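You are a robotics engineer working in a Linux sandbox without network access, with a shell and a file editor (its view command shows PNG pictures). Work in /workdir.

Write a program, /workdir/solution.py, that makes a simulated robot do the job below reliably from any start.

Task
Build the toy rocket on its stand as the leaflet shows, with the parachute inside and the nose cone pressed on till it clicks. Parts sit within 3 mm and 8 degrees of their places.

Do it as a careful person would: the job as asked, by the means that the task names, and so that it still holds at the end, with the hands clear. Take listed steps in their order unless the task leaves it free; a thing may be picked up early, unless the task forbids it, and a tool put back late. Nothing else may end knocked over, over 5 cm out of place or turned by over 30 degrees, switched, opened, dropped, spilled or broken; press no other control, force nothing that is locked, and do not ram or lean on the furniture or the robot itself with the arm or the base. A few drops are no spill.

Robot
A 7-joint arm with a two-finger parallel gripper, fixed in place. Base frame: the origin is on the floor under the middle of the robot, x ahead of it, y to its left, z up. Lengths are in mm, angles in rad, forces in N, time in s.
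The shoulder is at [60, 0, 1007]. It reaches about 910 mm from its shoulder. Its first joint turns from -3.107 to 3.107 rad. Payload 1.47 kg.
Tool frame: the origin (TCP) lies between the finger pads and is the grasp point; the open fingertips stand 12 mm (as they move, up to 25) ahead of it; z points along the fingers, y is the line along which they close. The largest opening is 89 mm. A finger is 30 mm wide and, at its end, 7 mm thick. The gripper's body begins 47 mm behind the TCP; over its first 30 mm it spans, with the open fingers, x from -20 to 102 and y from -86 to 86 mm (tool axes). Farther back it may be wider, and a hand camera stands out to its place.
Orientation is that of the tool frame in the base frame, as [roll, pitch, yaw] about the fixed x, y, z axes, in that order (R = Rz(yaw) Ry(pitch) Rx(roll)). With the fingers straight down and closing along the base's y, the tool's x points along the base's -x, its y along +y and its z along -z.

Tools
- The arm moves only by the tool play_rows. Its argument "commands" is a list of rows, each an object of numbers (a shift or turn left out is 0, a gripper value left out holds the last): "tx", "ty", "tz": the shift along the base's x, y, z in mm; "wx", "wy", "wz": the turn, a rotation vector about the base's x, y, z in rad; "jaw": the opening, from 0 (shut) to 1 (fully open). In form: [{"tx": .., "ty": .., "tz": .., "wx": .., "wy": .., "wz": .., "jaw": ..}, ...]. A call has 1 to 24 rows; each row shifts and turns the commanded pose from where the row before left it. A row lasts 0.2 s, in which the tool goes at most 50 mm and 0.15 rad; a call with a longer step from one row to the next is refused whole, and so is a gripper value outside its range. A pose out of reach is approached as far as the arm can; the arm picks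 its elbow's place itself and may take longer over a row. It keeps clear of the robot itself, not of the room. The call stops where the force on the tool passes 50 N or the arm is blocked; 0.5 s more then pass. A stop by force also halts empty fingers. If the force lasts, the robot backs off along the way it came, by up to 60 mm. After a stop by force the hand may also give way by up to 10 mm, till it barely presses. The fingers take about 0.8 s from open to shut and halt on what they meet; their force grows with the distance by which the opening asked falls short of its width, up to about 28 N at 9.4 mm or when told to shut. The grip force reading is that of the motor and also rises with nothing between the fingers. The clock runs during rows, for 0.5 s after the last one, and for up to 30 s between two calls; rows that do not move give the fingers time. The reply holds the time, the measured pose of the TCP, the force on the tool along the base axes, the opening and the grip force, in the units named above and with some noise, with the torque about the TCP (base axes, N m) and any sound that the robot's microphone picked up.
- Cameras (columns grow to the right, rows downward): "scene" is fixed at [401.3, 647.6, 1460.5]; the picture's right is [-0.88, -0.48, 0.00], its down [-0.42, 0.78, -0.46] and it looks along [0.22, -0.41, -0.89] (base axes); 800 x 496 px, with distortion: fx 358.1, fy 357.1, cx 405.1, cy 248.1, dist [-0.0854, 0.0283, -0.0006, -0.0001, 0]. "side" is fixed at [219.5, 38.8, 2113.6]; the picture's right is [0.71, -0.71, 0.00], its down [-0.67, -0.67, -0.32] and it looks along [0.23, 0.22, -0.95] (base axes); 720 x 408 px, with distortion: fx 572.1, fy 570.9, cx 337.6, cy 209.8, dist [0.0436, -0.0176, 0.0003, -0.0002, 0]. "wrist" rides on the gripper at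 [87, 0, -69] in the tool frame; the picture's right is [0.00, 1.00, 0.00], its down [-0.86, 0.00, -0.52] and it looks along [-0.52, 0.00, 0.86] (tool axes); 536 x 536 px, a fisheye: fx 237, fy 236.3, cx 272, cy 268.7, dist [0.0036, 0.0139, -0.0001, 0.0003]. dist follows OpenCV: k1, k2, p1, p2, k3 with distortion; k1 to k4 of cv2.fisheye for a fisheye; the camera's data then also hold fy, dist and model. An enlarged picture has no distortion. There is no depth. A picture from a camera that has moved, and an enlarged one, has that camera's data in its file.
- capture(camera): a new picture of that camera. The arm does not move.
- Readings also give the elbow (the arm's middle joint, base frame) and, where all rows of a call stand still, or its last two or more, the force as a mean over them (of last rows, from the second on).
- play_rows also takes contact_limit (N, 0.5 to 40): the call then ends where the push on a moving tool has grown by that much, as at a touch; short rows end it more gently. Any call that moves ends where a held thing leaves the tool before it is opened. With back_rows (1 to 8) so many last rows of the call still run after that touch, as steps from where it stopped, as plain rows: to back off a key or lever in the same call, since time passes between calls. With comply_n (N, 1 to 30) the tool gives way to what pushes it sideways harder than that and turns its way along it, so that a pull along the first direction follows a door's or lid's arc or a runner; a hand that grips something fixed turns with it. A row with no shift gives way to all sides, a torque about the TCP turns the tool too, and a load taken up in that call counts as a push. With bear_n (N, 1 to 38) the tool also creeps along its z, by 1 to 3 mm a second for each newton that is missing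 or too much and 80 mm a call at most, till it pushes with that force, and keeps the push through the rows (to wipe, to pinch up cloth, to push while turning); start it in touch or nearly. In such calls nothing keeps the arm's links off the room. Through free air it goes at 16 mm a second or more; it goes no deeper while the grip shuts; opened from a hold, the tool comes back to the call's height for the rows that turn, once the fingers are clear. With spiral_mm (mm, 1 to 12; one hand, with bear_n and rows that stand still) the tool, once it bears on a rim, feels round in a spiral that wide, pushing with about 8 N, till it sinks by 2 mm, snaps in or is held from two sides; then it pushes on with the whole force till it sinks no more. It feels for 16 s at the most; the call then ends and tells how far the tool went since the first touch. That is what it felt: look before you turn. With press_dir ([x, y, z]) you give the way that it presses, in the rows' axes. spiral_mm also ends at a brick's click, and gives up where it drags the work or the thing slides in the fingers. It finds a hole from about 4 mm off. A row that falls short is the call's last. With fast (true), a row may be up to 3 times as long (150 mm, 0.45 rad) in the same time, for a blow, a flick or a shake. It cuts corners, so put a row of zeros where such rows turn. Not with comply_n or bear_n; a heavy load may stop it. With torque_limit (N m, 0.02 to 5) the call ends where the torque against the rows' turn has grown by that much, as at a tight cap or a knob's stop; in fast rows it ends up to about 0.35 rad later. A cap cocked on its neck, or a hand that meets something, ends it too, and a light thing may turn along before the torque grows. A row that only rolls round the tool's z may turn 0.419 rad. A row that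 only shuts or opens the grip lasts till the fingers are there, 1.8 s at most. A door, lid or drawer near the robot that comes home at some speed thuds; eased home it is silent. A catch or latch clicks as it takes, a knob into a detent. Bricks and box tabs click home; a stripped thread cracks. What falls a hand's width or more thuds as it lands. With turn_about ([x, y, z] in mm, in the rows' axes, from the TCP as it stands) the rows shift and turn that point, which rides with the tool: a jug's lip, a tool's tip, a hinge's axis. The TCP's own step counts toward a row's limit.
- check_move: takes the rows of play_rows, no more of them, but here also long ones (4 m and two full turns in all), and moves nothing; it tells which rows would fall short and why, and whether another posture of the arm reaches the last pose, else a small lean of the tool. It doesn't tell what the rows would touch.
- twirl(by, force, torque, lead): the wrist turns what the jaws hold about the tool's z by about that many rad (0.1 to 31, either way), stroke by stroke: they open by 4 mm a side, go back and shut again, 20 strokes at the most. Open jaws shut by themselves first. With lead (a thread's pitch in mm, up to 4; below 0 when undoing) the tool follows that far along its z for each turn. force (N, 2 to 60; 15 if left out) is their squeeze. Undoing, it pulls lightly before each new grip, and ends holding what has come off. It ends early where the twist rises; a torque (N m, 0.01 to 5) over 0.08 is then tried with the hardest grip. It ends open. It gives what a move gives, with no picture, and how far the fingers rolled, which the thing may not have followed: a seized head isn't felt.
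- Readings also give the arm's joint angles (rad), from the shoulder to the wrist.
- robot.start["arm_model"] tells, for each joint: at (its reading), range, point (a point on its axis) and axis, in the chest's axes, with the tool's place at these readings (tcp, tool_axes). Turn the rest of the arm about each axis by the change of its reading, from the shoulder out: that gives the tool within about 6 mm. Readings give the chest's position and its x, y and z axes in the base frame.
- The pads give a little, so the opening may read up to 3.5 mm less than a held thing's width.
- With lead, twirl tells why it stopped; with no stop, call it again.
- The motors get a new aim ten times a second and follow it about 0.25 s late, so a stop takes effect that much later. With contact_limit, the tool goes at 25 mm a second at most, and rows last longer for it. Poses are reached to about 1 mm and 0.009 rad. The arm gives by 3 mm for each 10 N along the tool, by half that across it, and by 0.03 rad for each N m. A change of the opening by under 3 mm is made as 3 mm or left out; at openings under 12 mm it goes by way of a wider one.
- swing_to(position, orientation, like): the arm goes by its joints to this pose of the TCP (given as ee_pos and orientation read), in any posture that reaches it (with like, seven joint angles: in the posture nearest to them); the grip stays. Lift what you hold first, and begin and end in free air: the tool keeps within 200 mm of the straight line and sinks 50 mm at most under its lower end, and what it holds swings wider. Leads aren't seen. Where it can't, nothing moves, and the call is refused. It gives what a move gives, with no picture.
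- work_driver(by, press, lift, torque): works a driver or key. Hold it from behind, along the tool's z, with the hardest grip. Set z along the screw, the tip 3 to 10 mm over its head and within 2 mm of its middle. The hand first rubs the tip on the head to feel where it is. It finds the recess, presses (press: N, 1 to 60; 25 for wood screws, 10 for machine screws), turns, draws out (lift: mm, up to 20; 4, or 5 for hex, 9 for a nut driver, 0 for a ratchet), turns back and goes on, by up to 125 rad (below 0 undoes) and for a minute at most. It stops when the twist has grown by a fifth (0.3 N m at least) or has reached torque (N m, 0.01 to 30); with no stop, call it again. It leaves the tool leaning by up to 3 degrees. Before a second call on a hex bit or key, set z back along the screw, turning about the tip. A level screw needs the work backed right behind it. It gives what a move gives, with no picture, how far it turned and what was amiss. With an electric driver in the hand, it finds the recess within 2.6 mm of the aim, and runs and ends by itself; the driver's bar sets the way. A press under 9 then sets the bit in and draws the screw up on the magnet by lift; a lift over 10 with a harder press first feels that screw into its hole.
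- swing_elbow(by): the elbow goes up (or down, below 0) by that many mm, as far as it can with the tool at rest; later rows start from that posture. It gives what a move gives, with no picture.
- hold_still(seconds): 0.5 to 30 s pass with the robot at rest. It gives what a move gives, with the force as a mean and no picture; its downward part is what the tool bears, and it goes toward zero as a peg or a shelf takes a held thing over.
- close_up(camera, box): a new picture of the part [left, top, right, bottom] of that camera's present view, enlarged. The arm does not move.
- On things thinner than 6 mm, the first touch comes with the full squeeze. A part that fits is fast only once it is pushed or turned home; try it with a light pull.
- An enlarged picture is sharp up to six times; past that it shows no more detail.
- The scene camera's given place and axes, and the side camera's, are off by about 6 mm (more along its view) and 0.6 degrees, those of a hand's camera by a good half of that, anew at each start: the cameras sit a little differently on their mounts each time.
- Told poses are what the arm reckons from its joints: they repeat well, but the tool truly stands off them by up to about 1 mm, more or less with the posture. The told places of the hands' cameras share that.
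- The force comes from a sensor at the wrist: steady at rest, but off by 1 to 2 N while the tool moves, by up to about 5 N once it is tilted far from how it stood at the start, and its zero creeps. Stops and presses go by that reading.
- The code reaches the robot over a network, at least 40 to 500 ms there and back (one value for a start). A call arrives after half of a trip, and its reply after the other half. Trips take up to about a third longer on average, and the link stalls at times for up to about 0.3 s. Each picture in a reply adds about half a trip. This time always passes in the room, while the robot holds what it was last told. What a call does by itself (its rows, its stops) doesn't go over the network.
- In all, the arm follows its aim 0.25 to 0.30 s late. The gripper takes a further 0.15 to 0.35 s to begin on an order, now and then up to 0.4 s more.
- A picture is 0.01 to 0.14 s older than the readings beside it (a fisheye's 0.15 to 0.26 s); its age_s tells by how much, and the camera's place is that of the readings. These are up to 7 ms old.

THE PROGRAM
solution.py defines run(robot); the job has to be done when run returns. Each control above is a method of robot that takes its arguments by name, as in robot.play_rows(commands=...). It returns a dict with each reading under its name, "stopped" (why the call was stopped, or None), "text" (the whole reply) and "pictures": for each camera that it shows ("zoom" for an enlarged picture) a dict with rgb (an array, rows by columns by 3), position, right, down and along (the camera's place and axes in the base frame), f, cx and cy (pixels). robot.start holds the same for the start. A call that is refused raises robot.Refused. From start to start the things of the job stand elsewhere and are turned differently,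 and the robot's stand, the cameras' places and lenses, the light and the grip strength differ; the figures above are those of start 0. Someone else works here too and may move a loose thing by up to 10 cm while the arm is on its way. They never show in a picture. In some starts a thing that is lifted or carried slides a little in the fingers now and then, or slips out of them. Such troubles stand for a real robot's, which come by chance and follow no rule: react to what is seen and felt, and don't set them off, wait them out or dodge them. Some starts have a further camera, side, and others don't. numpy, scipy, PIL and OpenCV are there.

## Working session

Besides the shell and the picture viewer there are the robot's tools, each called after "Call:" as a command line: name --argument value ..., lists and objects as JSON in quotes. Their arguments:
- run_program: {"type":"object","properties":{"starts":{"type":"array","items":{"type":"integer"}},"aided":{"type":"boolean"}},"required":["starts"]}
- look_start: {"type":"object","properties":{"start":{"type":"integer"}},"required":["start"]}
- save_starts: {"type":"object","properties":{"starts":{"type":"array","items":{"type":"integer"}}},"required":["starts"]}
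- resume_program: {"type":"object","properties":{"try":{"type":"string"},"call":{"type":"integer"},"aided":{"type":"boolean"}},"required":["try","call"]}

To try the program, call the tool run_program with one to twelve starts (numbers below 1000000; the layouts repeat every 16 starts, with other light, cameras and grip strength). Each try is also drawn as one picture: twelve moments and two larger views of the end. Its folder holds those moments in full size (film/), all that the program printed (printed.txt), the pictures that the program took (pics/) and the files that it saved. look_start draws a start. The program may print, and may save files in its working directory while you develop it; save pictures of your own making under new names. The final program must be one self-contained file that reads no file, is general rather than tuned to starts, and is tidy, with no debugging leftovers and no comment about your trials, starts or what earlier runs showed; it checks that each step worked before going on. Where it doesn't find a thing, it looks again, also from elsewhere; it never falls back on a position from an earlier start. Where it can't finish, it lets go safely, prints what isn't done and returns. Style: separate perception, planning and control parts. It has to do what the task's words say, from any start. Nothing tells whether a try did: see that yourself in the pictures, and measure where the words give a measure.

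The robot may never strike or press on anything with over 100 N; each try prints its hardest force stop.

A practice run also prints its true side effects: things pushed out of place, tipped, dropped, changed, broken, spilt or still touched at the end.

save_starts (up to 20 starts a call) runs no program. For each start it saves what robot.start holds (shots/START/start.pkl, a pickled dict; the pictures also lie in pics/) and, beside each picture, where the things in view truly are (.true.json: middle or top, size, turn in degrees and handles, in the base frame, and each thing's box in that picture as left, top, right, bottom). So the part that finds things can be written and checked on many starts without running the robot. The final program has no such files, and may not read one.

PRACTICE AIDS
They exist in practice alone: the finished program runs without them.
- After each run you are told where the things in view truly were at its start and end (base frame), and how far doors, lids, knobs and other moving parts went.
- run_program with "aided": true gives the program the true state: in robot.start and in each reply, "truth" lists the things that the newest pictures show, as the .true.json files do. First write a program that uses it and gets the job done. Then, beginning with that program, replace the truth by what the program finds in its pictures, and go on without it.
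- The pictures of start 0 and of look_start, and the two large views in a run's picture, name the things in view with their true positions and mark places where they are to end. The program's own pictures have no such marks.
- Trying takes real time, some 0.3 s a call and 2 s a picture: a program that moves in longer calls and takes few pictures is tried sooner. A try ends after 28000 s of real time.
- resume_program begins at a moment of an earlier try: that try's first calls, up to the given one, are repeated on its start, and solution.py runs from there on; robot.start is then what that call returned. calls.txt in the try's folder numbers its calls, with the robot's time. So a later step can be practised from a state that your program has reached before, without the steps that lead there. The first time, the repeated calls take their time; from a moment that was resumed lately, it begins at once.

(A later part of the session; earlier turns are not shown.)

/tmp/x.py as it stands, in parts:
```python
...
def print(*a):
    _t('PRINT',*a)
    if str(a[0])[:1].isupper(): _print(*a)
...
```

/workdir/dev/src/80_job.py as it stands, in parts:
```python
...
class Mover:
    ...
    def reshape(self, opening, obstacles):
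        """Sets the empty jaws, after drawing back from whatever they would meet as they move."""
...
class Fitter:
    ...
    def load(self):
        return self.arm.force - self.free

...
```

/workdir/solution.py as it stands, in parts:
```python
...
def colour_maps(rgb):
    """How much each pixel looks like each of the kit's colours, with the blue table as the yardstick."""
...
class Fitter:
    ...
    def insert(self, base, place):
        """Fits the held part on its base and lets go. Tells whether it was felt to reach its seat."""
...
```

Call:
run_program --starts '[135,136,137,138,139,140,141,142,143,145,146,147]'

```text
start 135: the program ran to its end; ended at 508 s after 299 calls; force stops 0; side effects: none; picture: runs/046_start135/film.png
truly, at the start (base frame, mm): rocket stand middle [587.0, 165.0, 768.0], turned -86.0 degrees; tail section middle [544.0, 9.0, 776.0], turned 71.0 degrees; rocket fin middle [647.0, -25.0, 778.0], turned -44.0 degrees; rocket fin middle [691.0, 21.0, 778.0], turned -44.0 degrees; rocket fin middle [708.0, -83.0, 778.0], turned -44.0 degrees; rocket fin middle [752.0, -37.0, 778.0], turned -44.0 degrees; body tube middle [469.0, 344.0, 787.0], turned 5.0 degrees; rolled parachute middle [378.0, 217.0, 771.0], turned -100.0 degrees; nose cone middle [648.0, 343.0, 759.0], turned 42.0 degrees; fin holder middle [699.0, -30.0, 752.0], turned -44.0 degrees
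truly, at the end (base frame, mm): rocket stand middle [587.0, 165.0, 768.0], turned -86.0 degrees; tail section middle [587.0, 165.0, 802.0], turned 94.0 degrees; rocket fin middle [623.0, 167.0, 796.0], turned 4.0 degrees; rocket fin middle [584.0, 201.0, 795.0], turned 94.0 degrees; rocket fin middle [589.0, 129.0, 795.0], turned -86.0 degrees; rocket fin middle [550.0, 163.0, 795.0], turned -176.0 degrees; body tube middle [587.0, 165.0, 869.0], turned -21.0 degrees; rolled parachute middle [589.0, 166.0, 871.0], turned -109.0 degrees; nose cone middle [587.0, 165.0, 942.0], turned -162.0 degrees; fin holder middle [699.0, -30.0, 752.0], turned -43.0 degrees
The rocket is built.

start 136: the program ran to its end; ended at 780 s after 429 calls; force stops 0; side effects: none; picture: runs/046_start136/film.png
truly, at the start (base frame, mm): rocket stand middle [653.0, 223.0, 768.0], turned -50.0 degrees; tail section middle [552.0, 112.0, 776.0], turned 66.0 degrees; rocket fin middle [641.0, -9.0, 778.0], turned -65.0 degrees; rocket fin middle [699.0, 18.0, 778.0], turned -65.0 degrees; rocket fin middle [676.0, -85.0, 778.0], turned -65.0 degrees; rocket fin middle [734.0, -59.0, 778.0], turned -65.0 degrees; body tube middle [553.0, 378.0, 787.0], turned 175.0 degrees; rolled parachute middle [315.0, 397.0, 771.0], turned -139.0 degrees; nose cone middle [383.0, 253.0, 759.0], turned -44.0 degrees; fin holder middle [687.0, -33.0, 752.0], turned -65.0 degrees
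truly, at the end (base frame, mm): rocket stand middle [653.0, 223.0, 768.0], turned -50.0 degrees; tail section middle [653.0, 223.0, 802.0], turned 40.0 degrees; rocket fin middle [676.0, 195.0, 795.0], turned -50.0 degrees; rocket fin middle [681.0, 246.0, 796.0], turned 41.0 degrees; rocket fin middle [630.0, 250.0, 795.0], turned 131.0 degrees; rocket fin middle [626.0, 199.0, 795.0], turned -140.0 degrees; body tube middle [653.0, 223.0, 869.0], turned -109.0 degrees; rolled parachute middle [654.0, 223.0, 871.0], turned -172.0 degrees; nose cone middle [653.0, 223.0, 942.0], turned -142.0 degrees
Trying again: the fin has slid in the fingers
Trying again: the fin slipped out of the fingers
Trying again: the body tube slipped out of the fingers
Trying again: the body tube has slid in the fingers
Trying again: the body tube has slid in the fingers
The rocket is built.

start 137: the program ran to its end; ended at 953 s after 568 calls; force stops 0; side effects: none; picture: runs/046_start137/film.png
truly, at the start (base frame, mm): rocket stand middle [598.0, 228.0, 768.0], turned -166.0 degrees; tail section middle [311.0, 374.0, 776.0], turned 8.0 degrees; rocket fin middle [722.0, 44.0, 778.0], turned -60.0 degrees; rocket fin middle [777.0, 76.0, 778.0], turned -60.0 degrees; rocket fin middle [763.0, -29.0, 778.0], turned -60.0 degrees; rocket fin middle [819.0, 3.0, 778.0], turned -60.0 degrees; body tube middle [357.0, 438.0, 787.0], turned -126.0 degrees; rolled parachute middle [492.0, 553.0, 771.0], turned 12.0 degrees; nose cone middle [511.0, 361.0, 759.0], turned -85.0 degrees
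truly, at the end (base frame, mm): rocket stand middle [598.0, 228.0, 768.0], turned -166.0 degrees; tail section middle [598.0, 228.0, 802.0], turned 14.0 degrees; rocket fin middle [633.0, 237.0, 796.0], turned 14.0 degrees; rocket fin middle [607.0, 193.0, 795.0], turned -76.0 degrees; rocket fin middle [589.0, 263.0, 795.0], turned 104.0 degrees; rocket fin middle [563.0, 219.0, 795.0], turned -166.0 degrees; body tube middle [598.0, 228.0, 869.0], turned -77.0 degrees; rolled parachute middle [599.0, 228.0, 871.0], turned -19.0 degrees; nose cone middle [598.0, 228.0, 942.0], turned -134.0 degrees
Trying again: the fin slipped out of the fingers
Trying again: the fin slipped out of the fingers
Trying again: the body tube slipped out of the fingers
The rocket is built.

start 138: the program ran to its end; ended at 740 s after 413 calls; force stops 0; side effects: none; picture: runs/046_start138/film.png
truly, at the start (base frame, mm): rocket stand middle [405.0, 414.0, 768.0], turned -115.0 degrees; tail section middle [261.0, 459.0, 776.0], turned -151.0 degrees; rocket fin middle [633.0, 332.0, 778.0], turned -62.0 degrees; rocket fin middle [690.0, 361.0, 778.0], turned -62.0 degrees; rocket fin middle [672.0, 257.0, 778.0], turned -62.0 degrees; rocket fin middle [728.0, 287.0, 778.0], turned -62.0 degrees; body tube middle [317.0, 573.0, 787.0], turned -154.0 degrees; rolled parachute middle [599.0, 215.0, 771.0], turned 100.0 degrees; nose cone middle [569.0, 415.0, 759.0], turned 161.0 degrees
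truly, at the end (base frame, mm): rocket stand middle [405.0, 414.0, 768.0], turned -115.0 degrees; tail section middle [405.0, 414.0, 802.0], turned 155.0 degrees; rocket fin middle [420.0, 447.0, 796.0], turned 65.0 degrees; rocket fin middle [373.0, 429.0, 795.0], turned 155.0 degrees; rocket fin middle [438.0, 399.0, 795.0], turned -25.0 degrees; rocket fin middle [390.0, 381.0, 795.0], turned -115.0 degrees; body tube middle [405.0, 414.0, 869.0], turned -164.0 degrees; rolled parachute middle [406.0, 415.0, 871.0], turned 133.0 degrees; nose cone middle [405.0, 414.0, 942.0], turned -49.0 degrees
Trying again: the fin slipped out of the fingers
Trying again: the fin slipped out of the fingers
Trying again: the fin has slid in the fingers
Trying again: the nose cone has slid in the fingers
The rocket is built.

start 139: the program ran to its end; ended at 876 s after 433 calls; force stops 0; side effects: none; picture: runs/046_start139/film.png
truly, at the start (base frame, mm): rocket stand middle [417.0, 213.0, 768.0], turned -36.0 degrees; tail section middle [328.0, 385.0, 776.0], turned 163.0 degrees; rocket fin middle [579.0, 47.0, 778.0], turned -38.0 degrees; rocket fin middle [618.0, 97.0, 778.0], turned -38.0 degrees; rocket fin middle [646.0, -5.0, 778.0], turned -38.0 degrees; rocket fin middle [685.0, 46.0, 778.0], turned -38.0 degrees; body tube middle [516.0, 322.0, 787.0], turned 118.0 degrees; rolled parachute middle [256.0, 250.0, 771.0], turned 16.0 degrees; nose cone middle [457.0, 395.0, 759.0], turned 172.0 degrees
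truly, at the end (base frame, mm): rocket stand middle [417.0, 213.0, 768.0], turned -36.0 degrees; tail section middle [417.0, 213.0, 802.0], turned 146.0 degrees; rocket fin middle [437.0, 243.0, 796.0], turned 54.0 degrees; rocket fin middle [446.0, 193.0, 795.0], turned -34.0 degrees; rocket fin middle [387.0, 234.0, 795.0], turned 146.0 degrees; rocket fin middle [396.0, 184.0, 795.0], turned -124.0 degrees; body tube middle [416.0, 214.0, 869.0], turned 114.0 degrees; rolled parachute middle [415.0, 213.0, 871.0], turned -7.0 degrees; nose cone middle [416.0, 214.0, 942.0], turned -77.0 degrees; fin holder middle [630.0, 46.0, 752.0], turned -38.0 degrees
Trying again: the fin slipped out of the fingers
Trying again: the fin slipped out of the fingers
The rocket is built.

start 140: the program ran to its end; ended at 548 s after 314 calls; force stops 0; side effects: none; picture: runs/046_start140/film.png
truly, at the start (base frame, mm): rocket stand middle [536.0, -94.0, 768.0], turned 4.0 degrees; tail section middle [346.0, 241.0, 776.0], turned -15.0 degrees; rocket fin middle [427.0, -248.0, 778.0], turned -82.0 degrees; rocket fin middle [490.0, -240.0, 778.0], turned -82.0 degrees; rocket fin middle [438.0, -332.0, 778.0], turned -82.0 degrees; rocket fin middle [502.0, -323.0, 778.0], turned -82.0 degrees; body tube middle [415.0, 182.0, 787.0], turned -30.0 degrees; rolled parachute middle [321.0, 17.0, 771.0], turned -21.0 degrees; nose cone middle [414.0, -5.0, 759.0], turned -85.0 degrees; fin holder middle [464.0, -284.0, 752.0], turned -82.0 degrees
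truly, at the end (base frame, mm): rocket stand middle [536.0, -94.0, 768.0], turned 4.0 degrees; tail section middle [536.0, -94.0, 802.0], turned 4.0 degrees; rocket fin middle [572.0, -91.0, 796.0], turned 4.0 degrees; rocket fin middle [538.0, -130.0, 796.0], turned -86.0 degrees; rocket fin middle [534.0, -58.0, 795.0], turned 94.0 degrees; rocket fin middle [500.0, -96.0, 795.0], turned -176.0 degrees; body tube middle [536.0, -93.0, 869.0], turned -71.0 degrees; rolled parachute middle [535.0, -92.0, 871.0], turned -22.0 degrees; nose cone middle [536.0, -93.0, 942.0], turned -147.0 degrees; fin holder middle [464.0, -284.0, 752.0], turned -82.0 degrees; leaflet middle [780.0, -208.0, 873.0], turned -81.0 degrees
Trying again: the fin has slid in the fingers
Trying again: the body tube has slid in the fingers
The rocket is built.

start 141: the program ran to its end; ended at 542 s after 308 calls; force stops 0; side effects: none; picture: runs/046_start141/film.png
truly, at the start (base frame, mm): rocket stand middle [488.0, 422.0, 768.0], turned -36.0 degrees; tail section middle [543.0, 124.0, 776.0], turned -52.0 degrees; rocket fin middle [700.0, 63.0, 778.0], turned -7.0 degrees; rocket fin middle [708.0, 126.0, 778.0], turned -7.0 degrees; rocket fin middle [783.0, 52.0, 778.0], turned -7.0 degrees; rocket fin middle [792.0, 115.0, 778.0], turned -7.0 degrees; body tube middle [554.0, 237.0, 787.0], turned -1.0 degrees; rolled parachute middle [359.0, 393.0, 771.0], turned -137.0 degrees; nose cone middle [651.0, 369.0, 760.0], turned -83.0 degrees; fin holder middle [745.0, 89.0, 752.0], turned -7.0 degrees
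truly, at the end (base frame, mm): rocket stand middle [488.0, 422.0, 768.0], turned -36.0 degrees; tail section middle [488.0, 422.0, 802.0], turned -36.0 degrees; rocket fin middle [509.0, 452.0, 795.0], turned 54.0 degrees; rocket fin middle [518.0, 401.0, 795.0], turned -36.0 degrees; rocket fin middle [459.0, 444.0, 795.0], turned 144.0 degrees; rocket fin middle [467.0, 393.0, 796.0], turned -127.0 degrees; body tube middle [488.0, 423.0, 869.0], turned 8.0 degrees; rolled parachute middle [487.0, 424.0, 871.0], turned -157.0 degrees; nose cone middle [488.0, 423.0, 942.0], turned -101.0 degrees
The rocket is built.

start 142: the program ran to its end; ended at 494 s after 325 calls; force stops 0; side effects: none; picture: runs/046_start142/film.png
truly, at the start (base frame, mm): rocket stand middle [438.0, 527.0, 768.0], turned -30.0 degrees; tail section middle [556.0, 288.0, 776.0], turned 172.0 degrees; rocket fin middle [636.0, 214.0, 778.0], turned -53.0 degrees; rocket fin middle [687.0, 252.0, 778.0], turned -53.0 degrees; rocket fin middle [686.0, 147.0, 778.0], turned -53.0 degrees; rocket fin middle [737.0, 185.0, 778.0], turned -53.0 degrees; body tube middle [184.0, 424.0, 787.0], turned -148.0 degrees; rolled parachute middle [590.0, 423.0, 771.0], turned 168.0 degrees; nose cone middle [369.0, 383.0, 759.0], turned -155.0 degrees; fin holder middle [686.0, 201.0, 752.0], turned -53.0 degrees
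truly, at the end (base frame, mm): rocket stand middle [438.0, 527.0, 768.0], turned -30.0 degrees; tail section middle [438.0, 527.0, 802.0], turned -120.0 degrees; rocket fin middle [456.0, 558.0, 795.0], turned 60.0 degrees; rocket fin middle [407.0, 545.0, 795.0], turned 150.0 degrees; rocket fin middle [469.0, 508.0, 795.0], turned -30.0 degrees; rocket fin middle [420.0, 495.0, 795.0], turned -120.0 degrees; body tube middle [438.0, 527.0, 869.0], turned -163.0 degrees; rolled parachute middle [438.0, 528.0, 871.0], turned -176.0 degrees; nose cone middle [438.0, 527.0, 942.0], turned -105.0 degrees
The rocket is built.

start 143: the program ran to its end; ended at 605 s after 339 calls; force stops 0; side effects: none; picture: runs/046_start143/film.png
truly, at the start (base frame, mm): rocket stand middle [501.0, 162.0, 768.0], turned -123.0 degrees; tail section middle [334.0, 277.0, 776.0], turned 177.0 degrees; rocket fin middle [707.0, 15.0, 778.0], turned -45.0 degrees; rocket fin middle [752.0, 60.0, 778.0], turned -45.0 degrees; rocket fin middle [766.0, -44.0, 778.0], turned -45.0 degrees; rocket fin middle [811.0, 1.0, 778.0], turned -45.0 degrees; body tube middle [297.0, 478.0, 787.0], turned 110.0 degrees; rolled parachute middle [455.0, 356.0, 771.0], turned -117.0 degrees; nose cone middle [557.0, 347.0, 760.0], turned -22.0 degrees
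truly, at the end (base frame, mm): rocket stand middle [501.0, 162.0, 768.0], turned -123.0 degrees; tail section middle [501.0, 162.0, 802.0], turned 148.0 degrees; rocket fin middle [520.0, 193.0, 795.0], turned 58.0 degrees; rocket fin middle [531.0, 142.0, 796.0], turned -36.0 degrees; rocket fin middle [470.0, 182.0, 795.0], turned 148.0 degrees; rocket fin middle [481.0, 132.0, 795.0], turned -122.0 degrees; body tube middle [501.0, 162.0, 869.0], turned 58.0 degrees; rolled parachute middle [499.0, 162.0, 871.0], turned -151.0 degrees; nose cone middle [501.0, 162.0, 942.0], turned -127.0 degrees
Trying again: the fin slipped out of the fingers
The rocket is built.

start 145: the program ran to its end; ended at 1532 s after 583 calls; force stops 0; side effects: rocket fin1 on the floor; picture: runs/046_start145/film.png
truly, at the start (base frame, mm): rocket stand middle [426.0, 325.0, 768.0], turned -51.0 degrees; tail section middle [332.0, 397.0, 776.0], turned 64.0 degrees; rocket fin middle [538.0, 145.0, 778.0], turned -49.0 degrees; rocket fin middle [587.0, 187.0, 778.0], turned -49.0 degrees; rocket fin middle [594.0, 82.0, 778.0], turned -49.0 degrees; rocket fin middle [642.0, 124.0, 778.0], turned -49.0 degrees; body tube middle [342.0, 571.0, 787.0], turned 151.0 degrees; rolled parachute middle [226.0, 427.0, 771.0], turned 74.0 degrees; nose cone middle [245.0, 522.0, 759.0], turned -64.0 degrees; leaflet middle [626.0, 458.0, 873.0], turned -59.0 degrees
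truly, at the end (base frame, mm): rocket stand middle [424.0, 324.0, 768.0], turned -47.0 degrees; tail section middle [424.0, 324.0, 802.0], turned 46.0 degrees; rocket fin middle [396.0, 348.0, 796.0], turned 141.0 degrees; rocket fin middle [888.0, -463.0, 3.0], turned 145.0 degrees; rocket fin middle [450.0, 299.0, 795.0], turned -44.0 degrees; rocket fin middle [399.0, 298.0, 795.0], turned -134.0 degrees; body tube middle [342.0, 571.0, 787.0], turned 151.0 degrees; rolled parachute middle [226.0, 427.0, 771.0], turned 74.0 degrees; nose cone middle [245.0, 522.0, 759.0], turned -64.0 degrees; leaflet middle [626.0, 458.0, 873.0], turned -59.0 degrees
Trying again: a move was stopped: stopped in row 6: the force on the tool changed by as much as was asked; the commanded pose now lies on the row's line, as far along as the tool got
Trying again: the fin slipped out of the fingers
Trying again: the fin slipped out of the fingers
Trying again: the fin was not found
Trying again: the fin was not found
Trying again: the fin is not where it was
Trying again: the fin is not where it was
Trying again: the fin is not where it was
Trying again: the fin is not where it was
Trying again: a move was stopped: stopped in row 7: the force on the tool changed by as much as was asked; the commanded pose now lies on the row's line, as far along as the tool got
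Trying again: the fin could not be gripped where it was
Trying again: the fin could not be gripped where it was
Trying again: the fin could not be gripped where it was
Trying again: the fin could not be gripped where it was
Trying again: the fin could not be gripped where it was
Trying again: the fin could not be gripped where it was
Trying again: the fin could not be gripped where it was
Trying again: the fin could not be gripped where it was
Trying again: the fin could not be gripped where it was
Trying again: the fin could not be gripped where it was
Trying again: the fin could not be gripped where it was
Trying again: the fin could not be gripped where it was
Trying again: the fin could not be gripped where it was
Trying again: the fin could not be gripped where it was
Trying again: the fin could not be gripped where it was
Trying again: the fin could not be gripped where it was
Trying again: the fin could not be gripped where it was
Trying again: the fin could not be gripped where it was
Trying again: the fin could not be gripped where it was
Giving up: the fin could not be gripped where it was
Not fitted: fin, body tube, parachute, nose cone

start 146: the program ran to its end; ended at 453 s after 295 calls; force stops 0; side effects: none; picture: runs/046_start146/film.png
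truly, at the start (base frame, mm): rocket stand middle [443.0, 303.0, 768.0], turned 43.0 degrees; tail section middle [256.0, 251.0, 776.0], turned 65.0 degrees; rocket fin middle [614.0, 217.0, 778.0], turned -17.0 degrees; rocket fin middle [633.0, 279.0, 778.0], turned -17.0 degrees; rocket fin middle [694.0, 192.0, 778.0], turned -17.0 degrees; rocket fin middle [713.0, 253.0, 778.0], turned -17.0 degrees; body tube middle [328.0, 528.0, 787.0], turned -157.0 degrees; rolled parachute middle [299.0, 461.0, 771.0], turned -3.0 degrees; nose cone middle [216.0, 375.0, 759.0], turned -51.0 degrees
truly, at the end (base frame, mm): rocket stand middle [443.0, 303.0, 768.0], turned 43.0 degrees; tail section middle [443.0, 303.0, 802.0], turned 42.0 degrees; rocket fin middle [470.0, 328.0, 796.0], turned 42.0 degrees; rocket fin middle [467.0, 276.0, 795.0], turned -48.0 degrees; rocket fin middle [419.0, 330.0, 795.0], turned 132.0 degrees; rocket fin middle [416.0, 279.0, 795.0], turned -138.0 degrees; body tube middle [443.0, 304.0, 869.0], turned -175.0 degrees; rolled parachute middle [442.0, 305.0, 871.0], turned -22.0 degrees; nose cone middle [443.0, 304.0, 942.0], turned -139.0 degrees; fin holder middle [662.0, 236.0, 752.0], turned -17.0 degrees
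The rocket is built.

start 147: the program ran to its end; ended at 76 s after 50 calls; force stops 0; side effects: none; picture: runs/046_start147/film.png
truly, at the start (base frame, mm): rocket stand middle [473.0, 424.0, 768.0], turned 48.0 degrees; tail section middle [245.0, 431.0, 776.0], turned -156.0 degrees; rocket fin middle [505.0, 102.0, 778.0], turned -50.0 degrees; rocket fin middle [555.0, 142.0, 778.0], turned -50.0 degrees; rocket fin middle [559.0, 37.0, 778.0], turned -50.0 degrees; rocket fin middle [608.0, 78.0, 778.0], turned -50.0 degrees; body tube middle [338.0, 542.0, 787.0], turned 72.0 degrees; rolled parachute middle [590.0, 253.0, 771.0], turned -138.0 degrees; nose cone middle [379.0, 341.0, 759.0], turned -12.0 degrees; fin holder middle [556.0, 90.0, 752.0], turned -50.0 degrees
truly, at the end (base frame, mm): rocket stand middle [473.0, 424.0, 768.0], turned 48.0 degrees; tail section middle [245.0, 431.0, 776.0], turned -156.0 degrees; rocket fin middle [505.0, 102.0, 778.0], turned -50.0 degrees; rocket fin middle [555.0, 142.0, 778.0], turned -50.0 degrees; rocket fin middle [559.0, 37.0, 778.0], turned -50.0 degrees; rocket fin middle [608.0, 78.0, 778.0], turned -50.0 degrees; body tube middle [338.0, 542.0, 787.0], turned 72.0 degrees; rolled parachute middle [590.0, 253.0, 771.0], turned -138.0 degrees; nose cone middle [379.0, 341.0, 759.0], turned -12.0 degrees
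Trying again: the table was not found
Trying again: the table was not found
Trying again: the table was not found
Giving up: the table was not found
Not fitted: tail section, fin, fin, fin, fin, body tube, parachute, nose cone
```

```bash
cd /workdir; ls runs/046_start147 runs/046_start147/pics | head -50; cat dev/src/40_survey.py
```

```text
runs/046_start147:
calls.txt
film
film.png
pics
printed.txt
solution.py

runs/046_start147/pics:
000_scene.json
000_scene.png
000_side.json
000_side.png
000_wrist.json
000_wrist.png
004_zoom.json
004_zoom.png
005_zoom.json
005_zoom.png
006_wrist.json
006_wrist.png
008_wrist.json
008_wrist.png
011_wrist.json
011_wrist.png
013_wrist.json
013_wrist.png
016_wrist.json
016_wrist.png
021_wrist.json
021_wrist.png
023_wrist.json
023_wrist.png
026_wrist.json
026_wrist.png
028_wrist.json
028_wrist.png
031_wrist.json
031_wrist.png
036_wrist.json
036_wrist.png
038_wrist.json
038_wrist.png
041_wrist.json
041_wrist.png
043_wrist.json
043_wrist.png
046_wrist.json
046_wrist.png
051_wrist.json


# ======================================================================================
# Perception: finding things on the table
# ======================================================================================

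def ramp(values, zero, one):
    return np.clip((values - zero) / (one - zero), 0, 1)


def colour_maps(rgb):
    """How much each pixel looks like each of the kit's colours, with the blue table as the yardstick."""
    smooth = cv2.GaussianBlur(rgb.astype(np.float32), (0, 0), 0.8) + 4
    red, green, blue = np.log(smooth).transpose(2, 0, 1)
    warm, yellow, light = red - green, green - blue, smooth.max(2)
    table = (warm + yellow < -0.27) & (light > 60)
    if table.mean() > 0.03:
        warm, yellow = warm - np.median(warm[table]) - 0.26, yellow - np.median(yellow[table]) - 0.19
        light = light / np.median(light[table])
    else:
        light = light / 160
    tint = warm + yellow
    grey = ramp(np.abs(warm) + np.abs(yellow), 0.32, 0.2)
    return {'table': ramp(tint, -0.22, -0.34) * ramp(tint, -1.0, -0.8) * ramp(light, 0.5, 0.68),
            'dark': np.maximum(ramp(light, 0.68, 0.5) * ramp(tint, 0.3, 0.15), grey * ramp(light, 1.0, 0.8)),
            'white': grey * ramp(light, 0.8, 1.0),
            'red': ramp(warm - 0.6 * np.maximum(yellow, 0), 0.3, 0.6),
            'orange': ramp(tint, 0.5, 1.1) * ramp(yellow - 0.4 * warm, -0.05, 0.15),
            'wood': ramp(yellow, 0.12, 0.25) * ramp(tint, 1.4, 1.0)}


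def silhouette(picture, solids, grow=0):
    mask = np.zeros(picture.rgb.shape[:2], np.uint8)
    for solid in solids:
        pixels = picture.project(solid.skin(20))
        pixels = pixels[pixels[:, 0] > -1e3].round().astype(np.int32)
        if len(pixels) > 2:
            hull = cv2.convexHull(pixels)
            cv2.fillConvexPoly(mask, hull, 1)
            cv2.polylines(mask, [hull], True, 1, 1 + 2 * grow)
    return mask > 0


def distractions(part, others):
    """The solids of the things that could be taken for the part. It may lie on the holder or the stand."""
    floors = () if part in (HOLDER, STAND) else (HOLDER,) if part is TAIL else (HOLDER, STAND)
    return [solid for other in others if other.part not in floors for solid in other.solids]


class Overview:
    """A whole picture of the hand camera, sorted by colour."""

    def __init__(self, picture, hand):
        self.picture = picture
        self.colours = picture.colours()
        rows, columns = np.indices(picture.rgb.shape[:2])
        x, y = (columns - picture.centre[0]) / picture.focal[0], (rows - picture.centre[1]) / picture.focal[1]
        self.open = (np.hypot(x, y) < 1.08) & (y < 0.58) & ~silhouette(picture, hand, 3)


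class Evidence:
    """What some overviews tell about one kind of part, leaving out what the other things cover."""

    def __init__(self, part, views, others):
        solids = distractions(part, others)
        self.part, self.pictures = part, [view.picture for view in views]
        share = 0.45 if part is TUBE else 0.65
        self.images = [share * view.colours[part.colour] + (1 - share) * (1 - view.colours['table']) for view in views]
        self.masks = [view.open & ~silhouette(view.picture, solids, 1) for view in views]

    def score(self, pose):
        """By how much the part's outline holds more of its colour than the surroundings do (up to 1),
        and how many whole outlines' worth of it are in view."""
        solids = Thing(self.part, pose).solids
        inside, around, seen = [], [], 0.0
        for picture, image, mask in zip(self.pictures, self.images, self.masks):
            outline = silhouette(picture, solids)
            inside.append(image[outline & mask])
            around.append(image[silhouette(picture, solids, 6) & ~silhouette(picture, solids, 2) & mask])
            seen += len(inside[-1]) / max(outline.sum(), 1)
        inside, around = np.concatenate(inside), np.concatenate(around)
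        return float(inside.sum() / (len(inside) + 40) - (around.sum() + 10) / (len(around) + 20)), seen

    def climb(self, pose):
        """The best score and pose near the given one."""
        best = self.score(pose)[0], pose
        for step in (8, 4):
            trials = [best[1].shifted(step * heading(k * QUARTER)) for k in range(4)]
            best = max([best] + [(self.score(trial)[0], trial) for trial in trials], key=first)
        return best

    def candidates(self, table, step=5.0):
        """Poses on the table where level cuts through the part hold its colour, and the rims around don't."""
        part = self.part
        grid = plane_grid(np.maximum(table.corners.min(0), -950), np.minimum(table.corners.max(0), 1050), step)
        allowed = table.depth(grid) > max(8, 0.5 * np.ptp(part.skin[:, :2], axis=0).min() - 10)
        half = step * math.ceil((np.linalg.norm((part.skin - part.centre), axis=1).max() + 20) / step)
        patch = plane_grid((-half, -half), (half, half), step)
        for rest in part.rests:
            if rest.axis[2] < 0.9:
                levels, span = [rest(part.centre)[2]], 2 * math.pi
            else:
                levels = [6] if part in (STAND, HOLDER, LEAFLET) else part.height * np.array([0.1, 0.4, 0.7])
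                span = part.period if part.period > QUARTER else 0.1
            poses = [Pose.upright(0, 0, TABLE, yaw) @ rest for yaw in np.arange(0, span, 0.13 if half > 100 else 0.26)]
            scores = np.zeros((len(poses), *allowed.shape), np.float32)
            for level in levels:
                cut = blend_views(self.pictures, self.images, self.masks, grid + UP * level)
                for score, pose in zip(scores, poses):
                    distance = part.distance(pose.inv()(patch + UP * level))
                    inside, around = distance < 0, (distance > 3) & (distance < 17)
                    score += cv2.filter2D(cut, -1, inside / inside.sum() - around / around.sum()) * allowed
            for _ in range(3):
                k, row, column = np.unravel_index(np.argmax(scores), scores.shape)
                yield poses[k].shifted(grid[row, column] * [1, 1, 0])
                scores[:, np.linalg.norm(grid - grid[row, column], axis=-1) < 45] = 0

    def search(self, table):
        """Likely poses of the part with their scores, the best first."""
        rough = sorted(self.candidates(table), key=lambda pose: -self.score(pose)[0])
        return sorted(map(self.climb, rough[:4]), key=lambda entry: -entry[0])


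def find_leaflet(views, table):
    """The leaflet's pose, and the share of its outline that lies on edges."""
    sightings = [Sighting(LEAFLET.shape, view.picture) for view in views]
    guesses = []
    for pose in Evidence(LEAFLET, views, []).candidates(table, 10.0):
        centre = pose(LEAFLET.centre)
        facing = 0 if pose.R[:, 0] @ (centre - SHOULDER) > 0 else math.pi
        guesses += [pose.turned(turn(UP * (facing + angle)), centre) for angle in np.arange(-4, 5) * 0.035]
    guesses = best_matches(sightings, guesses, 60, np.eye(3)[:2])[:3]
    fits = [fit_pose(sightings, guess, guess, [10, 10, 0.5, 0.001, 0.001, 0.03], (5, 4, 3, 2)) for guess in guesses]
    return max(fits, key=second)


def blend_views(pictures, images, masks, points):
    """The mean of the images at a grid of points, over the pictures that show them."""
    total, count = 0.03, 0.1
    for picture, image, mask in zip(pictures, images, masks):
        pixels = picture.project(points).astype(np.float32)
        total = total + cv2.remap((image * mask).astype(np.float32), pixels, None, cv2.INTER_LINEAR)
        count = count + cv2.remap(mask.astype(np.float32), pixels, None, cv2.INTER_LINEAR)
    return total / count


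def plane_grid(low, high, step):
    x, y = np.meshgrid(np.arange(low[0], high[0] + 1, step), np.arange(low[1], high[1] + 1, step))
    return np.stack([x, y, np.full(x.shape, TABLE)], -1)


class TableTop:
    """The outline of the blue table."""

    def __init__(self, views):
        grid = plane_grid((-700, -1300), (1400, 1300), 10)
        blue = blend_views(*zip(*[(view.picture, view.colours['table'], view.open) for view in views]), grid)
        blue = cv2.morphologyEx((blue > 0.6).astype(np.uint8), cv2.MORPH_OPEN, np.ones((3, 3)))
        count, labels, stats, _ = cv2.connectedComponentsWithStats(blue)
        self.corners = None
        if count > 1 and stats[1:, cv2.CC_STAT_AREA].max() > 300:
            points = grid[labels == 1 + np.argmax(stats[1:, cv2.CC_STAT_AREA])]
            self.corners = cv2.convexHull(points[:, :2].astype(np.float32))[:, 0].astype(float)

    def depth(self, points):
        """How far inside the outline the points are."""
        sides = unit(np.roll(self.corners, -1, 0) - self.corners)
        inward = np.c_[-sides[:, 1], sides[:, 0]]
        return (np.asarray(points)[..., :2] @ inward.T - (self.corners * inward).sum(1)).min(-1)
```

View /workdir/runs/046_start147/film.png

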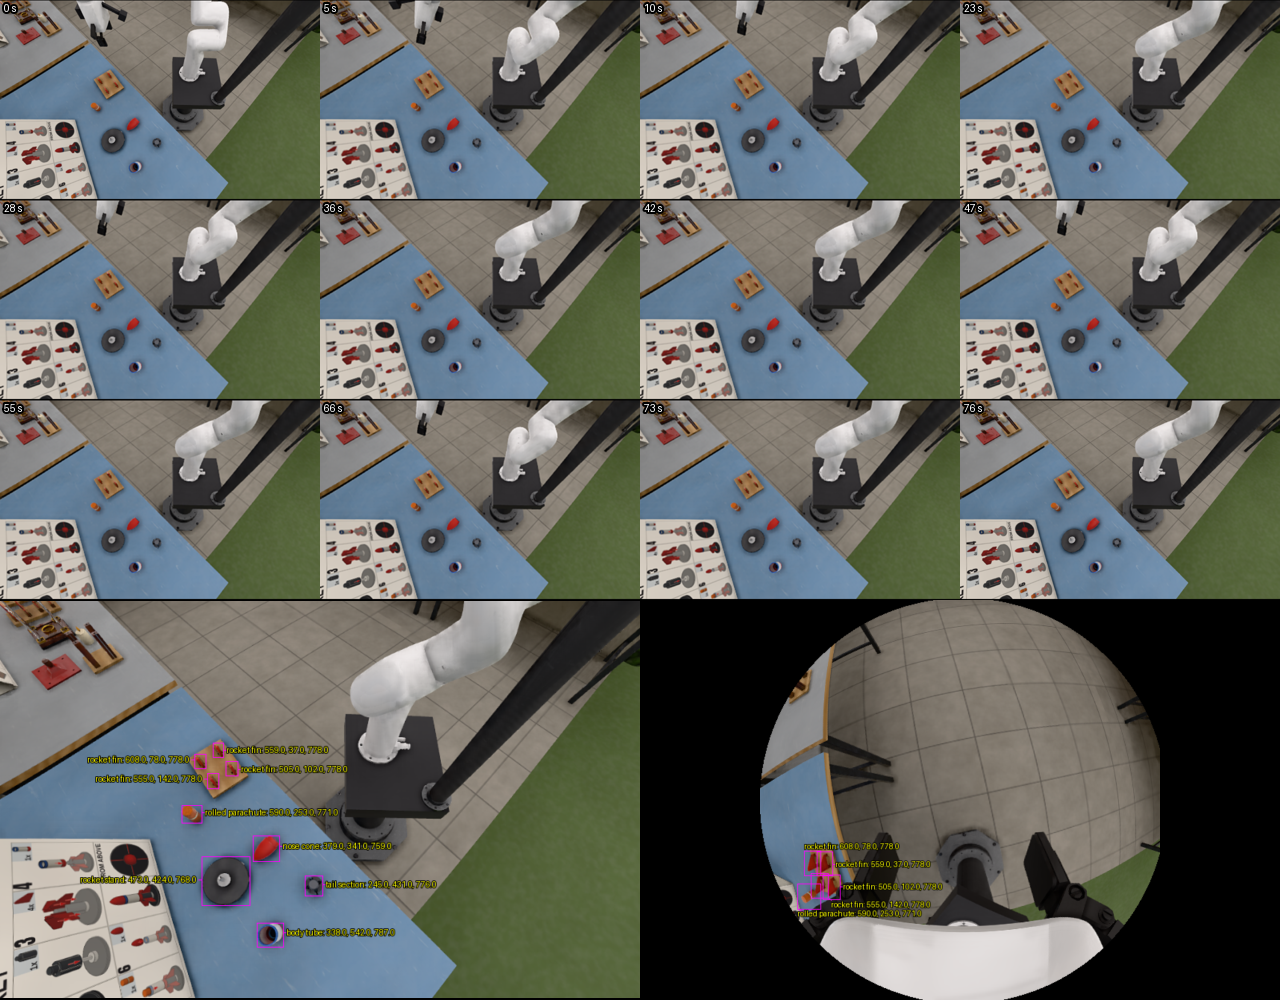

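```bash
cd /workdir; cat dev/lf.py | head -30 | cut -c1-200; sed -n 1,75p dev/src/30_camera.py; cat > /tmp/t147.py <<'E'
import sys,json,cv2,numpy as np
sys.path.insert(0,'/workdir')
from solution import *
ims=[]
for n in ('006','008','011','013'):
    bgr=cv2.imread(f'/workdir/runs/046_start147/pics/{n}_wrist.png'); rgb=bgr[:,:,::-1]
    m=colour_maps(rgb); sm=cv2.GaussianBlur(rgb.astype(np.float32),(0,0),0.8)+4
    tint=np.log(sm[...,0]/sm[...,2]); print(n,((tint<-0.27)&(sm.max(2)>60)).mean().round(3),np.percentile(tint[sm.max(2)>60],[1,5,20,50]).round(2))
    ims.append(np.vstack([cv2.resize(bgr,(320,320)),cv2.resize(np.dstack([m['table']*255]*3).astype(np.uint8),(320,320))]))
cv2.imwrite('/workdir/view/m.png',np.hstack(ims))
E
python3 /tmp/t147.py
```

```text
exec(open('/workdir/dev/rp.py').read())
import pickle
W=pickle.load(open('/workdir/dev/worlds.pkl','rb'))
for lay in (4,8,12,13,14,15):
    for n,R,p in W[lay]['things']:
        if n=='leaflet': P=Pose(R,p); print(lay,r(P(LEAFLET.centre),0),round(math.degrees(P.yaw)))


# ======================================================================================
# Perception: pictures and edge fitting
# ======================================================================================

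class Picture:
    """A picture with its lens and its pose (columns: right, down, along) in some frame."""

    def __init__(self, data, pose=None):
        self.data = data
        self.rgb = np.asarray(data['rgb'])
        if pose is None:
            axes = np.array([data['right'], data['down'], data['along']], float).T
            pose = Pose(Rotation.from_matrix(axes).as_matrix(), data['position'])
        self.pose = pose
        self.focal = np.array([data['f'], data.get('fy', data['f'])], float)
        self.centre = np.array([data['cx'], data['cy']], float)
        self.fisheye = data['dist'] if data.get('model') == 'fisheye' else None
        self.cache = {}

    def seen_in(self, frame):
        """The same picture, with its pose given in another frame."""
        other = Picture(self.data, frame.inv() @ self.pose)
        other.cache = self.cache
        return other

    def project(self, points):
        q = (np.asarray(points, float) - self.pose.p) @ self.pose.R
        xy, depth = q[..., :2], q[..., 2:]
        if self.fisheye is None:
            flat, valid = xy / np.maximum(depth, 1e-3), depth > 1.0
        else:
            r = np.maximum(np.linalg.norm(xy, axis=-1, keepdims=True), 1e-9)
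            t = np.arctan2(r, depth)
            flat, valid = xy / r * t * (1 + sum(k * t ** (2 * i + 2) for i, k in enumerate(self.fisheye))), t < 1.1
        return np.where(valid, flat * self.focal + self.centre, -1e4)

    def scale(self, point):
        """Pixels to the millimetre at a point."""
        return self.focal[0] / np.linalg.norm(point - self.pose.p)

    def shows(self, pixels, margin=2):
        size = np.array(self.rgb.shape[1::-1])
        return ((pixels >= margin) & (pixels <= size - 1 - margin)).all(-1)

    def tones(self):
        """The picture with its dark tones stretched, so that edges in shadow count too."""
        if 'tones' not in self.cache:
            smooth = cv2.GaussianBlur(self.rgb.astype(np.float32), (0, 0), 0.9)
            self.cache['tones'] = 8 * (smooth + 8) ** 0.62
        return self.cache['tones']

    def colours(self):
        if 'colours' not in self.cache:
            self.cache['colours'] = colour_maps(self.rgb)
        return self.cache['colours']

    def edge_maps(self, blur):
        """Edge strength (0 to 1) for eight directions of the normal, spread by `blur` pixels."""
        if blur not in self.cache:
            gx, gy = (cv2.Sobel(self.tones(), cv2.CV_32F, *d, scale=1 / 8) for d in ((1, 0), (0, 1)))
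            xx, xy, yy = (gx * gx).sum(2), (gx * gy).sum(2), (gy * gy).sum(2)
            disc = cv2.getStructuringElement(cv2.MORPH_ELLIPSE, (2 * blur + 1,) * 2)
            maps = []
            for a in np.arange(8) * math.pi / 8:
                c, s = math.cos(a), math.sin(a)
                across = np.sqrt(np.maximum(c * c * xx + 2 * c * s * xy + s * s * yy, 0))
                along = np.sqrt(np.maximum(s * s * xx - 2 * c * s * xy + c * c * yy, 0))
                strength = np.maximum(across - 1.3 * along - 0.8, 0)
                strength = cv2.dilate(strength / (strength + 3.0), disc)
                maps.append(cv2.GaussianBlur(strength, (0, 0), 0.6 * blur + 0.3))
            self.cache[blur] = np.array(maps, np.float32)
        return self.cache[blur]

006 0.01 [-0.28 -0.24 -0.21  0.21]
008 0.012 [-0.29 -0.24 -0.21  0.21]
011 0.011 [-0.29 -0.24 -0.21  0.22]
013 0.004 [-0.26 -0.23 -0.21  0.21]
```

View /workdir/view/m.png

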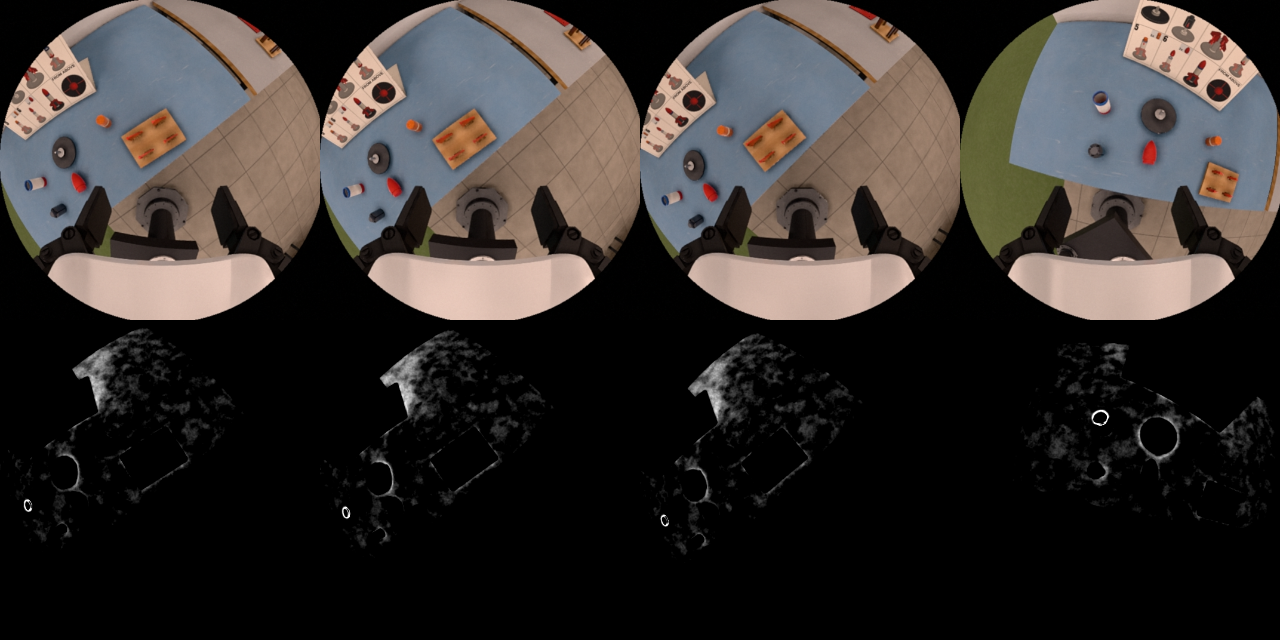

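```bash
cd /workdir; cat > dev/t_cast.py <<'E'
import glob,re,cv2,numpy as np,pickle
rows={}
for d in sorted(glob.glob('/workdir/runs/*_start*'))[::-1]:
    s=int(d.split('start')[-1])
    if s in rows: continue
    fs=sorted(glob.glob(d+'/pics/*_wrist.png'))[:6]
    if len(fs)<4: continue
    o=[]
    for f in fs:
        rgb=cv2.imread(f)[:,:,::-1].astype(np.float32); sm=cv2.GaussianBlur(rgb,(0,0),0.8)+4; L=np.log(sm)
        body=np.median(sm[455:500,190:350].reshape(-1,3),0); bl=np.log(body)
        tint=L[...,0]-L[...,2]-(bl[0]-bl[2]); t=(tint<-0.27)&(sm.max(2)>60)
        tb=np.log(np.median(sm[t],0)) if t.mean()>0.03 else np.full(3,np.nan)
        o.append([bl[0]-bl[1],bl[1]-bl[2],body.max(),tb[0]-tb[1],tb[1]-tb[2],np.exp(tb.max()),t.mean()])
    rows[s]=np.array(o)
pickle.dump(rows,open('/tmp/cast.pkl','wb'))
M=np.array([np.nanmedian(r[1:],0) for r in rows.values()]); S=list(rows)
np.set_printoptions(precision=2,suppress=True,linewidth=150)
print(len(S)); P=lambda n,v:print(n,np.nanpercentile(v,[0,2,10,50,90,98,100]))
P('body r-g',M[:,0]);P('body g-b',M[:,1]);P('body light',M[:,2]);P('table r-g',M[:,3]);P('table g-b',M[:,4]);P('table tint',M[:,3]+M[:,4]);P('table light',M[:,5])
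P('rel r-g',M[:,3]-M[:,0]);P('rel g-b',M[:,4]-M[:,1]);P('rel tint',M[:,3]+M[:,4]-M[:,0]-M[:,1]);P('rel light',M[:,5]/M[:,2])
P('spread of body tint within a start',[np.ptp(r[:,0]+r[:,1]) for r in rows.values()]); P('spread of body light',[np.ptp(r[:,2]) for r in rows.values()])
for k in np.argsort(-(M[:,3]+M[:,4]))[:5]: print(S[k],M[k])
for k in np.argsort(M[:,3]+M[:,4])[:3]: print(S[k],M[k])
E
python3 dev/t_cast.py 2>&1 | grep -v -i warn; grep -n 'colours()\|colour_maps\|\.rgb' dev/src/*.py | cut -c1-170
```

```text
148
body r-g [-0.11 -0.09 -0.07 -0.03  0.01  0.04  0.14]
body g-b [-0.1  -0.09 -0.06 -0.02  0.02  0.04  0.07]
body light [152.62 178.03 194.78 220.18 248.1  258.61 258.81]
table r-g [-0.37 -0.35 -0.32 -0.27 -0.23 -0.18 -0.1 ]
table g-b [-0.28 -0.27 -0.24 -0.2  -0.16 -0.14 -0.11]
table tint [-0.63 -0.6  -0.57 -0.48 -0.39 -0.34 -0.21]
table light [128.96 142.68 153.61 173.88 200.16 235.   256.64]
rel r-g [-0.27 -0.27 -0.26 -0.25 -0.23 -0.23 -0.22]
rel g-b [-0.23 -0.21 -0.18 -0.18 -0.18 -0.17 -0.14]
rel tint [-0.5  -0.45 -0.44 -0.43 -0.41 -0.4  -0.37]
rel light [0.64 0.71 0.75 0.8  0.85 0.91 0.99]
spread of body tint within a start [0.01 0.01 0.02 0.02 0.04 0.06 0.15]
spread of body light [ 0.04 17.23 29.72 47.89 63.62 76.09 81.21]
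147 [  0.14   0.07 223.4   -0.1   -0.11 142.69   0.24]
97 [  0.09   0.03 243.4   -0.14  -0.16 188.22   0.27]
130 [  0.06   0.02 223.13  -0.17  -0.16 164.02   0.31]
40 [  0.04   0.02 234.52  -0.18  -0.16 179.61   0.31]
31 [  0.03   0.04 216.25  -0.21  -0.15 155.54   0.25]
72 [ -0.09  -0.1  236.03  -0.35  -0.28 186.77   0.3 ]
92 [ -0.11  -0.08 239.41  -0.37  -0.25 185.42   0.29]
123 [ -0.09  -0.09 250.18  -0.34  -0.26 188.91   0.26]
dev/src/30_camera.py:12:        self.rgb = np.asarray(data['rgb'])
dev/src/30_camera.py:44:        size = np.array(self.rgb.shape[1::-1])
dev/src/30_camera.py:50:            smooth = cv2.GaussianBlur(self.rgb.astype(np.float32), (0, 0), 0.9)
dev/src/30_camera.py:56:            self.cache['colours'] = colour_maps(self.rgb)
dev/src/30_camera.py:110:        has = picture.colours()[colour][v, u]
dev/src/40_survey.py:11:def colour_maps(rgb):
dev/src/40_survey.py:33:    mask = np.zeros(picture.rgb.shape[:2], np.uint8)
dev/src/40_survey.py:55:        self.colours = picture.colours()
dev/src/40_survey.py:56:        rows, columns = np.indices(picture.rgb.shape[:2])
dev/src/45_refine.py:48:    u, v = np.clip(picture.project(point), 4, np.array(picture.rgb.shape[1::-1]) - 5).astype(int)
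dev/src/45_refine.py:49:    red, green, _ = picture.rgb[v - 4:v + 5, u - 4:u + 5].mean((0, 1)) + 4
dev/src/45_refine.py:69:    mask = (picture.colours()[part.colour] > 0.2) & ~silhouette(picture, solids, 2)
dev/src/45_refine.py:146:        red = np.float32(picture.colours()['red'] * np.where(silhouette(picture, solids, 2), 50, 100))
dev/src/70_arm.py:170:        box = np.clip(np.r_[middle - half, middle + half], 0, view.rgb.shape[0] - 1)
```

View /workdir/runs/046_start145/film.png

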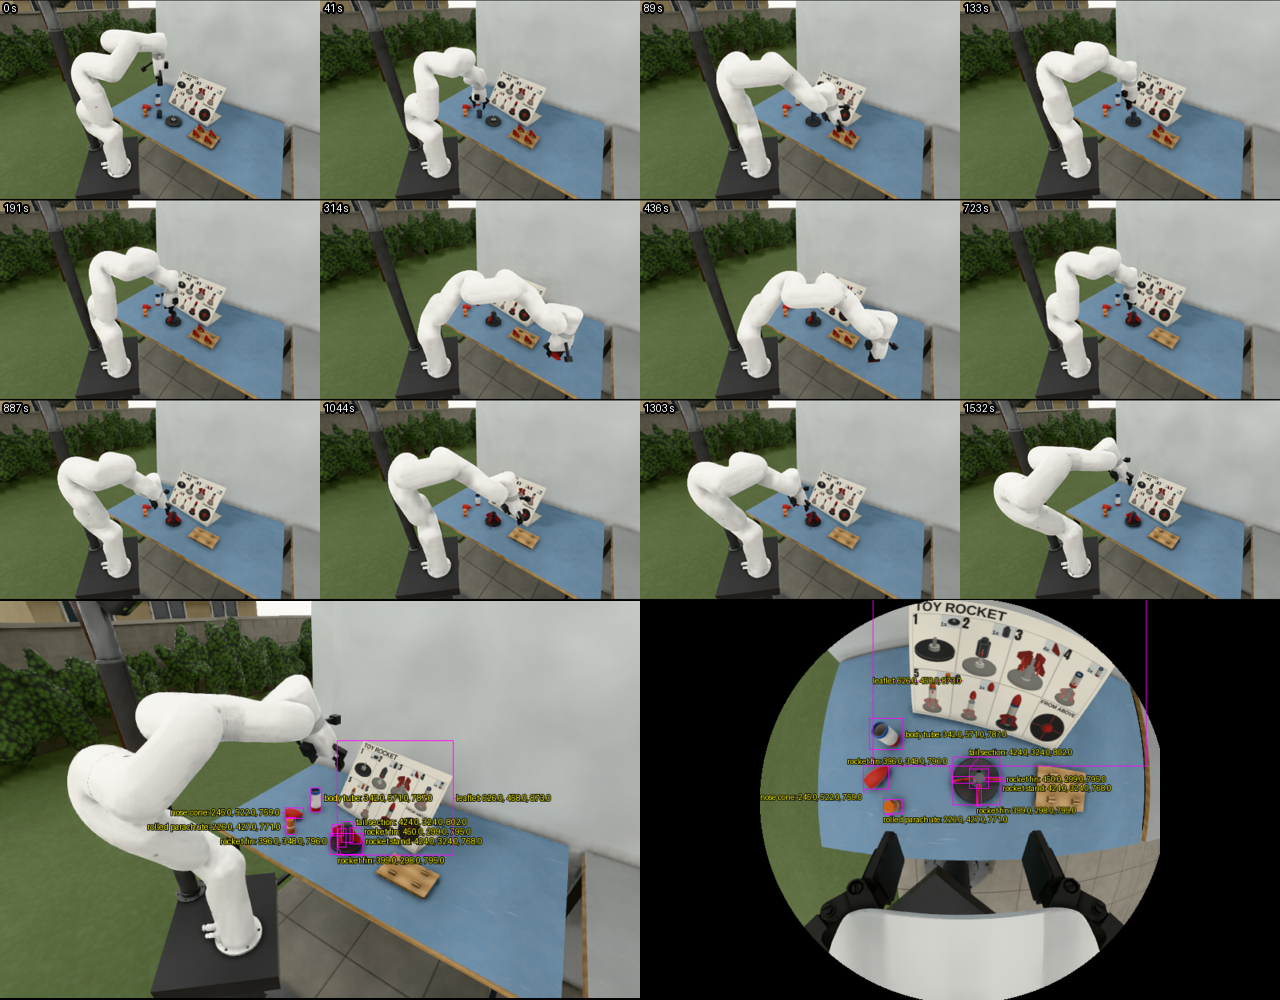

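```bash
cd /workdir; python3 - <<'E'
import json,glob,os
calls={int(l.split()[0]):l.split()[1] for l in open('runs/046_start145/calls.txt')}
o=[]
for f in sorted(glob.glob('runs/046_start145/pics/*.json')):
    n=int(os.path.basename(f)[:3]); d=json.load(open(f))
    if 60<n<330: o.append(f"{n}{os.path.basename(f)[4]}@{float(calls[n]):.0f}")
print(' '.join(o)); print(d.keys())
E
sed -n 40,56p dev/src/45_refine.py; cat dev/mont.py | cut -c1-200
```

```text
63z@107 68w@118 69z@119 74z@128 87z@152 89z@155 97z@171 99z@174 129z@227 135z@240 143z@253 148w@286 149z@289 154z@296 167w@321 168z@323 170w@326 172z@329 174z@332 178w@340 179z@341 183z@345 199z@378 214w@408 215z@410 217w@413 218z@415 222z@421 243z@458 259w@513 260z@516 262w@520 263z@522 266z@529 278w@552 279z@553 281w@556 283w@560 286w@564 288w@568 290w@572 292z@574 294z@577 300z@587 307z@627 309z@631 324z@660 329w@668
dict_keys(['position', 'right', 'down', 'along', 'f', 'cx', 'cy', 'age_s'])
    if part is TUBE and (rough or not standing):
        front = 21 * unit(pose.inv()(picture.pose.p) * [1, 1, 0])
        if redness(picture, pose(front + UP * 86)) > redness(picture, pose(front + UP * 9)) + 0.3:
            return fit_resting(part, pose @ Pose(DOWNWARD, UP * 95), picture, screens, 3, False)
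    return pose, share


def redness(picture, point):
    u, v = np.clip(picture.project(point), 4, np.array(picture.rgb.shape[1::-1]) - 5).astype(int)
    red, green, _ = picture.rgb[v - 4:v + 5, u - 4:u + 5].mean((0, 1)) + 4
    return math.log(red / green)


def fit_fins(ways, picture, screens, count):
    """Of the holder's possible poses, the one that best shows `count` fins, and the poses of those it shows."""
    results = []
    for way in ways:
import sys,pickle,cv2,numpy as np,re
def mont(ims,cols,out):
    h=max(i.shape[0] for i in ims); w=max(i.shape[1] for i in ims)
    ims=[cv2.copyMakeBorder(i,0,h-i.shape[0],0,w-i.shape[1],cv2.BORDER_CONSTANT) for i in ims]
    while len(ims)%cols: ims.append(np.zeros_like(ims[0]))
    cv2.imwrite(out,np.vstack([np.hstack(ims[j:j+cols]) for j in range(0,len(ims),cols)]))
if __name__=='__main__':
    log=pickle.load(open(sys.argv[1]+'/log.pkl','rb'))
    ims=[]
    for e in log:
        if re.fullmatch(sys.argv[2],e['name']):
            im=e['pic']['rgb'][:,:,::-1].copy(); cv2.putText(im,e['name'],(5,20),0,0.6,(0,255,255),2); ims.append(im)
    mont(ims,int(sys.argv[3]) if len(sys.argv)>3 else 3,'/workdir/view/m.png')
```

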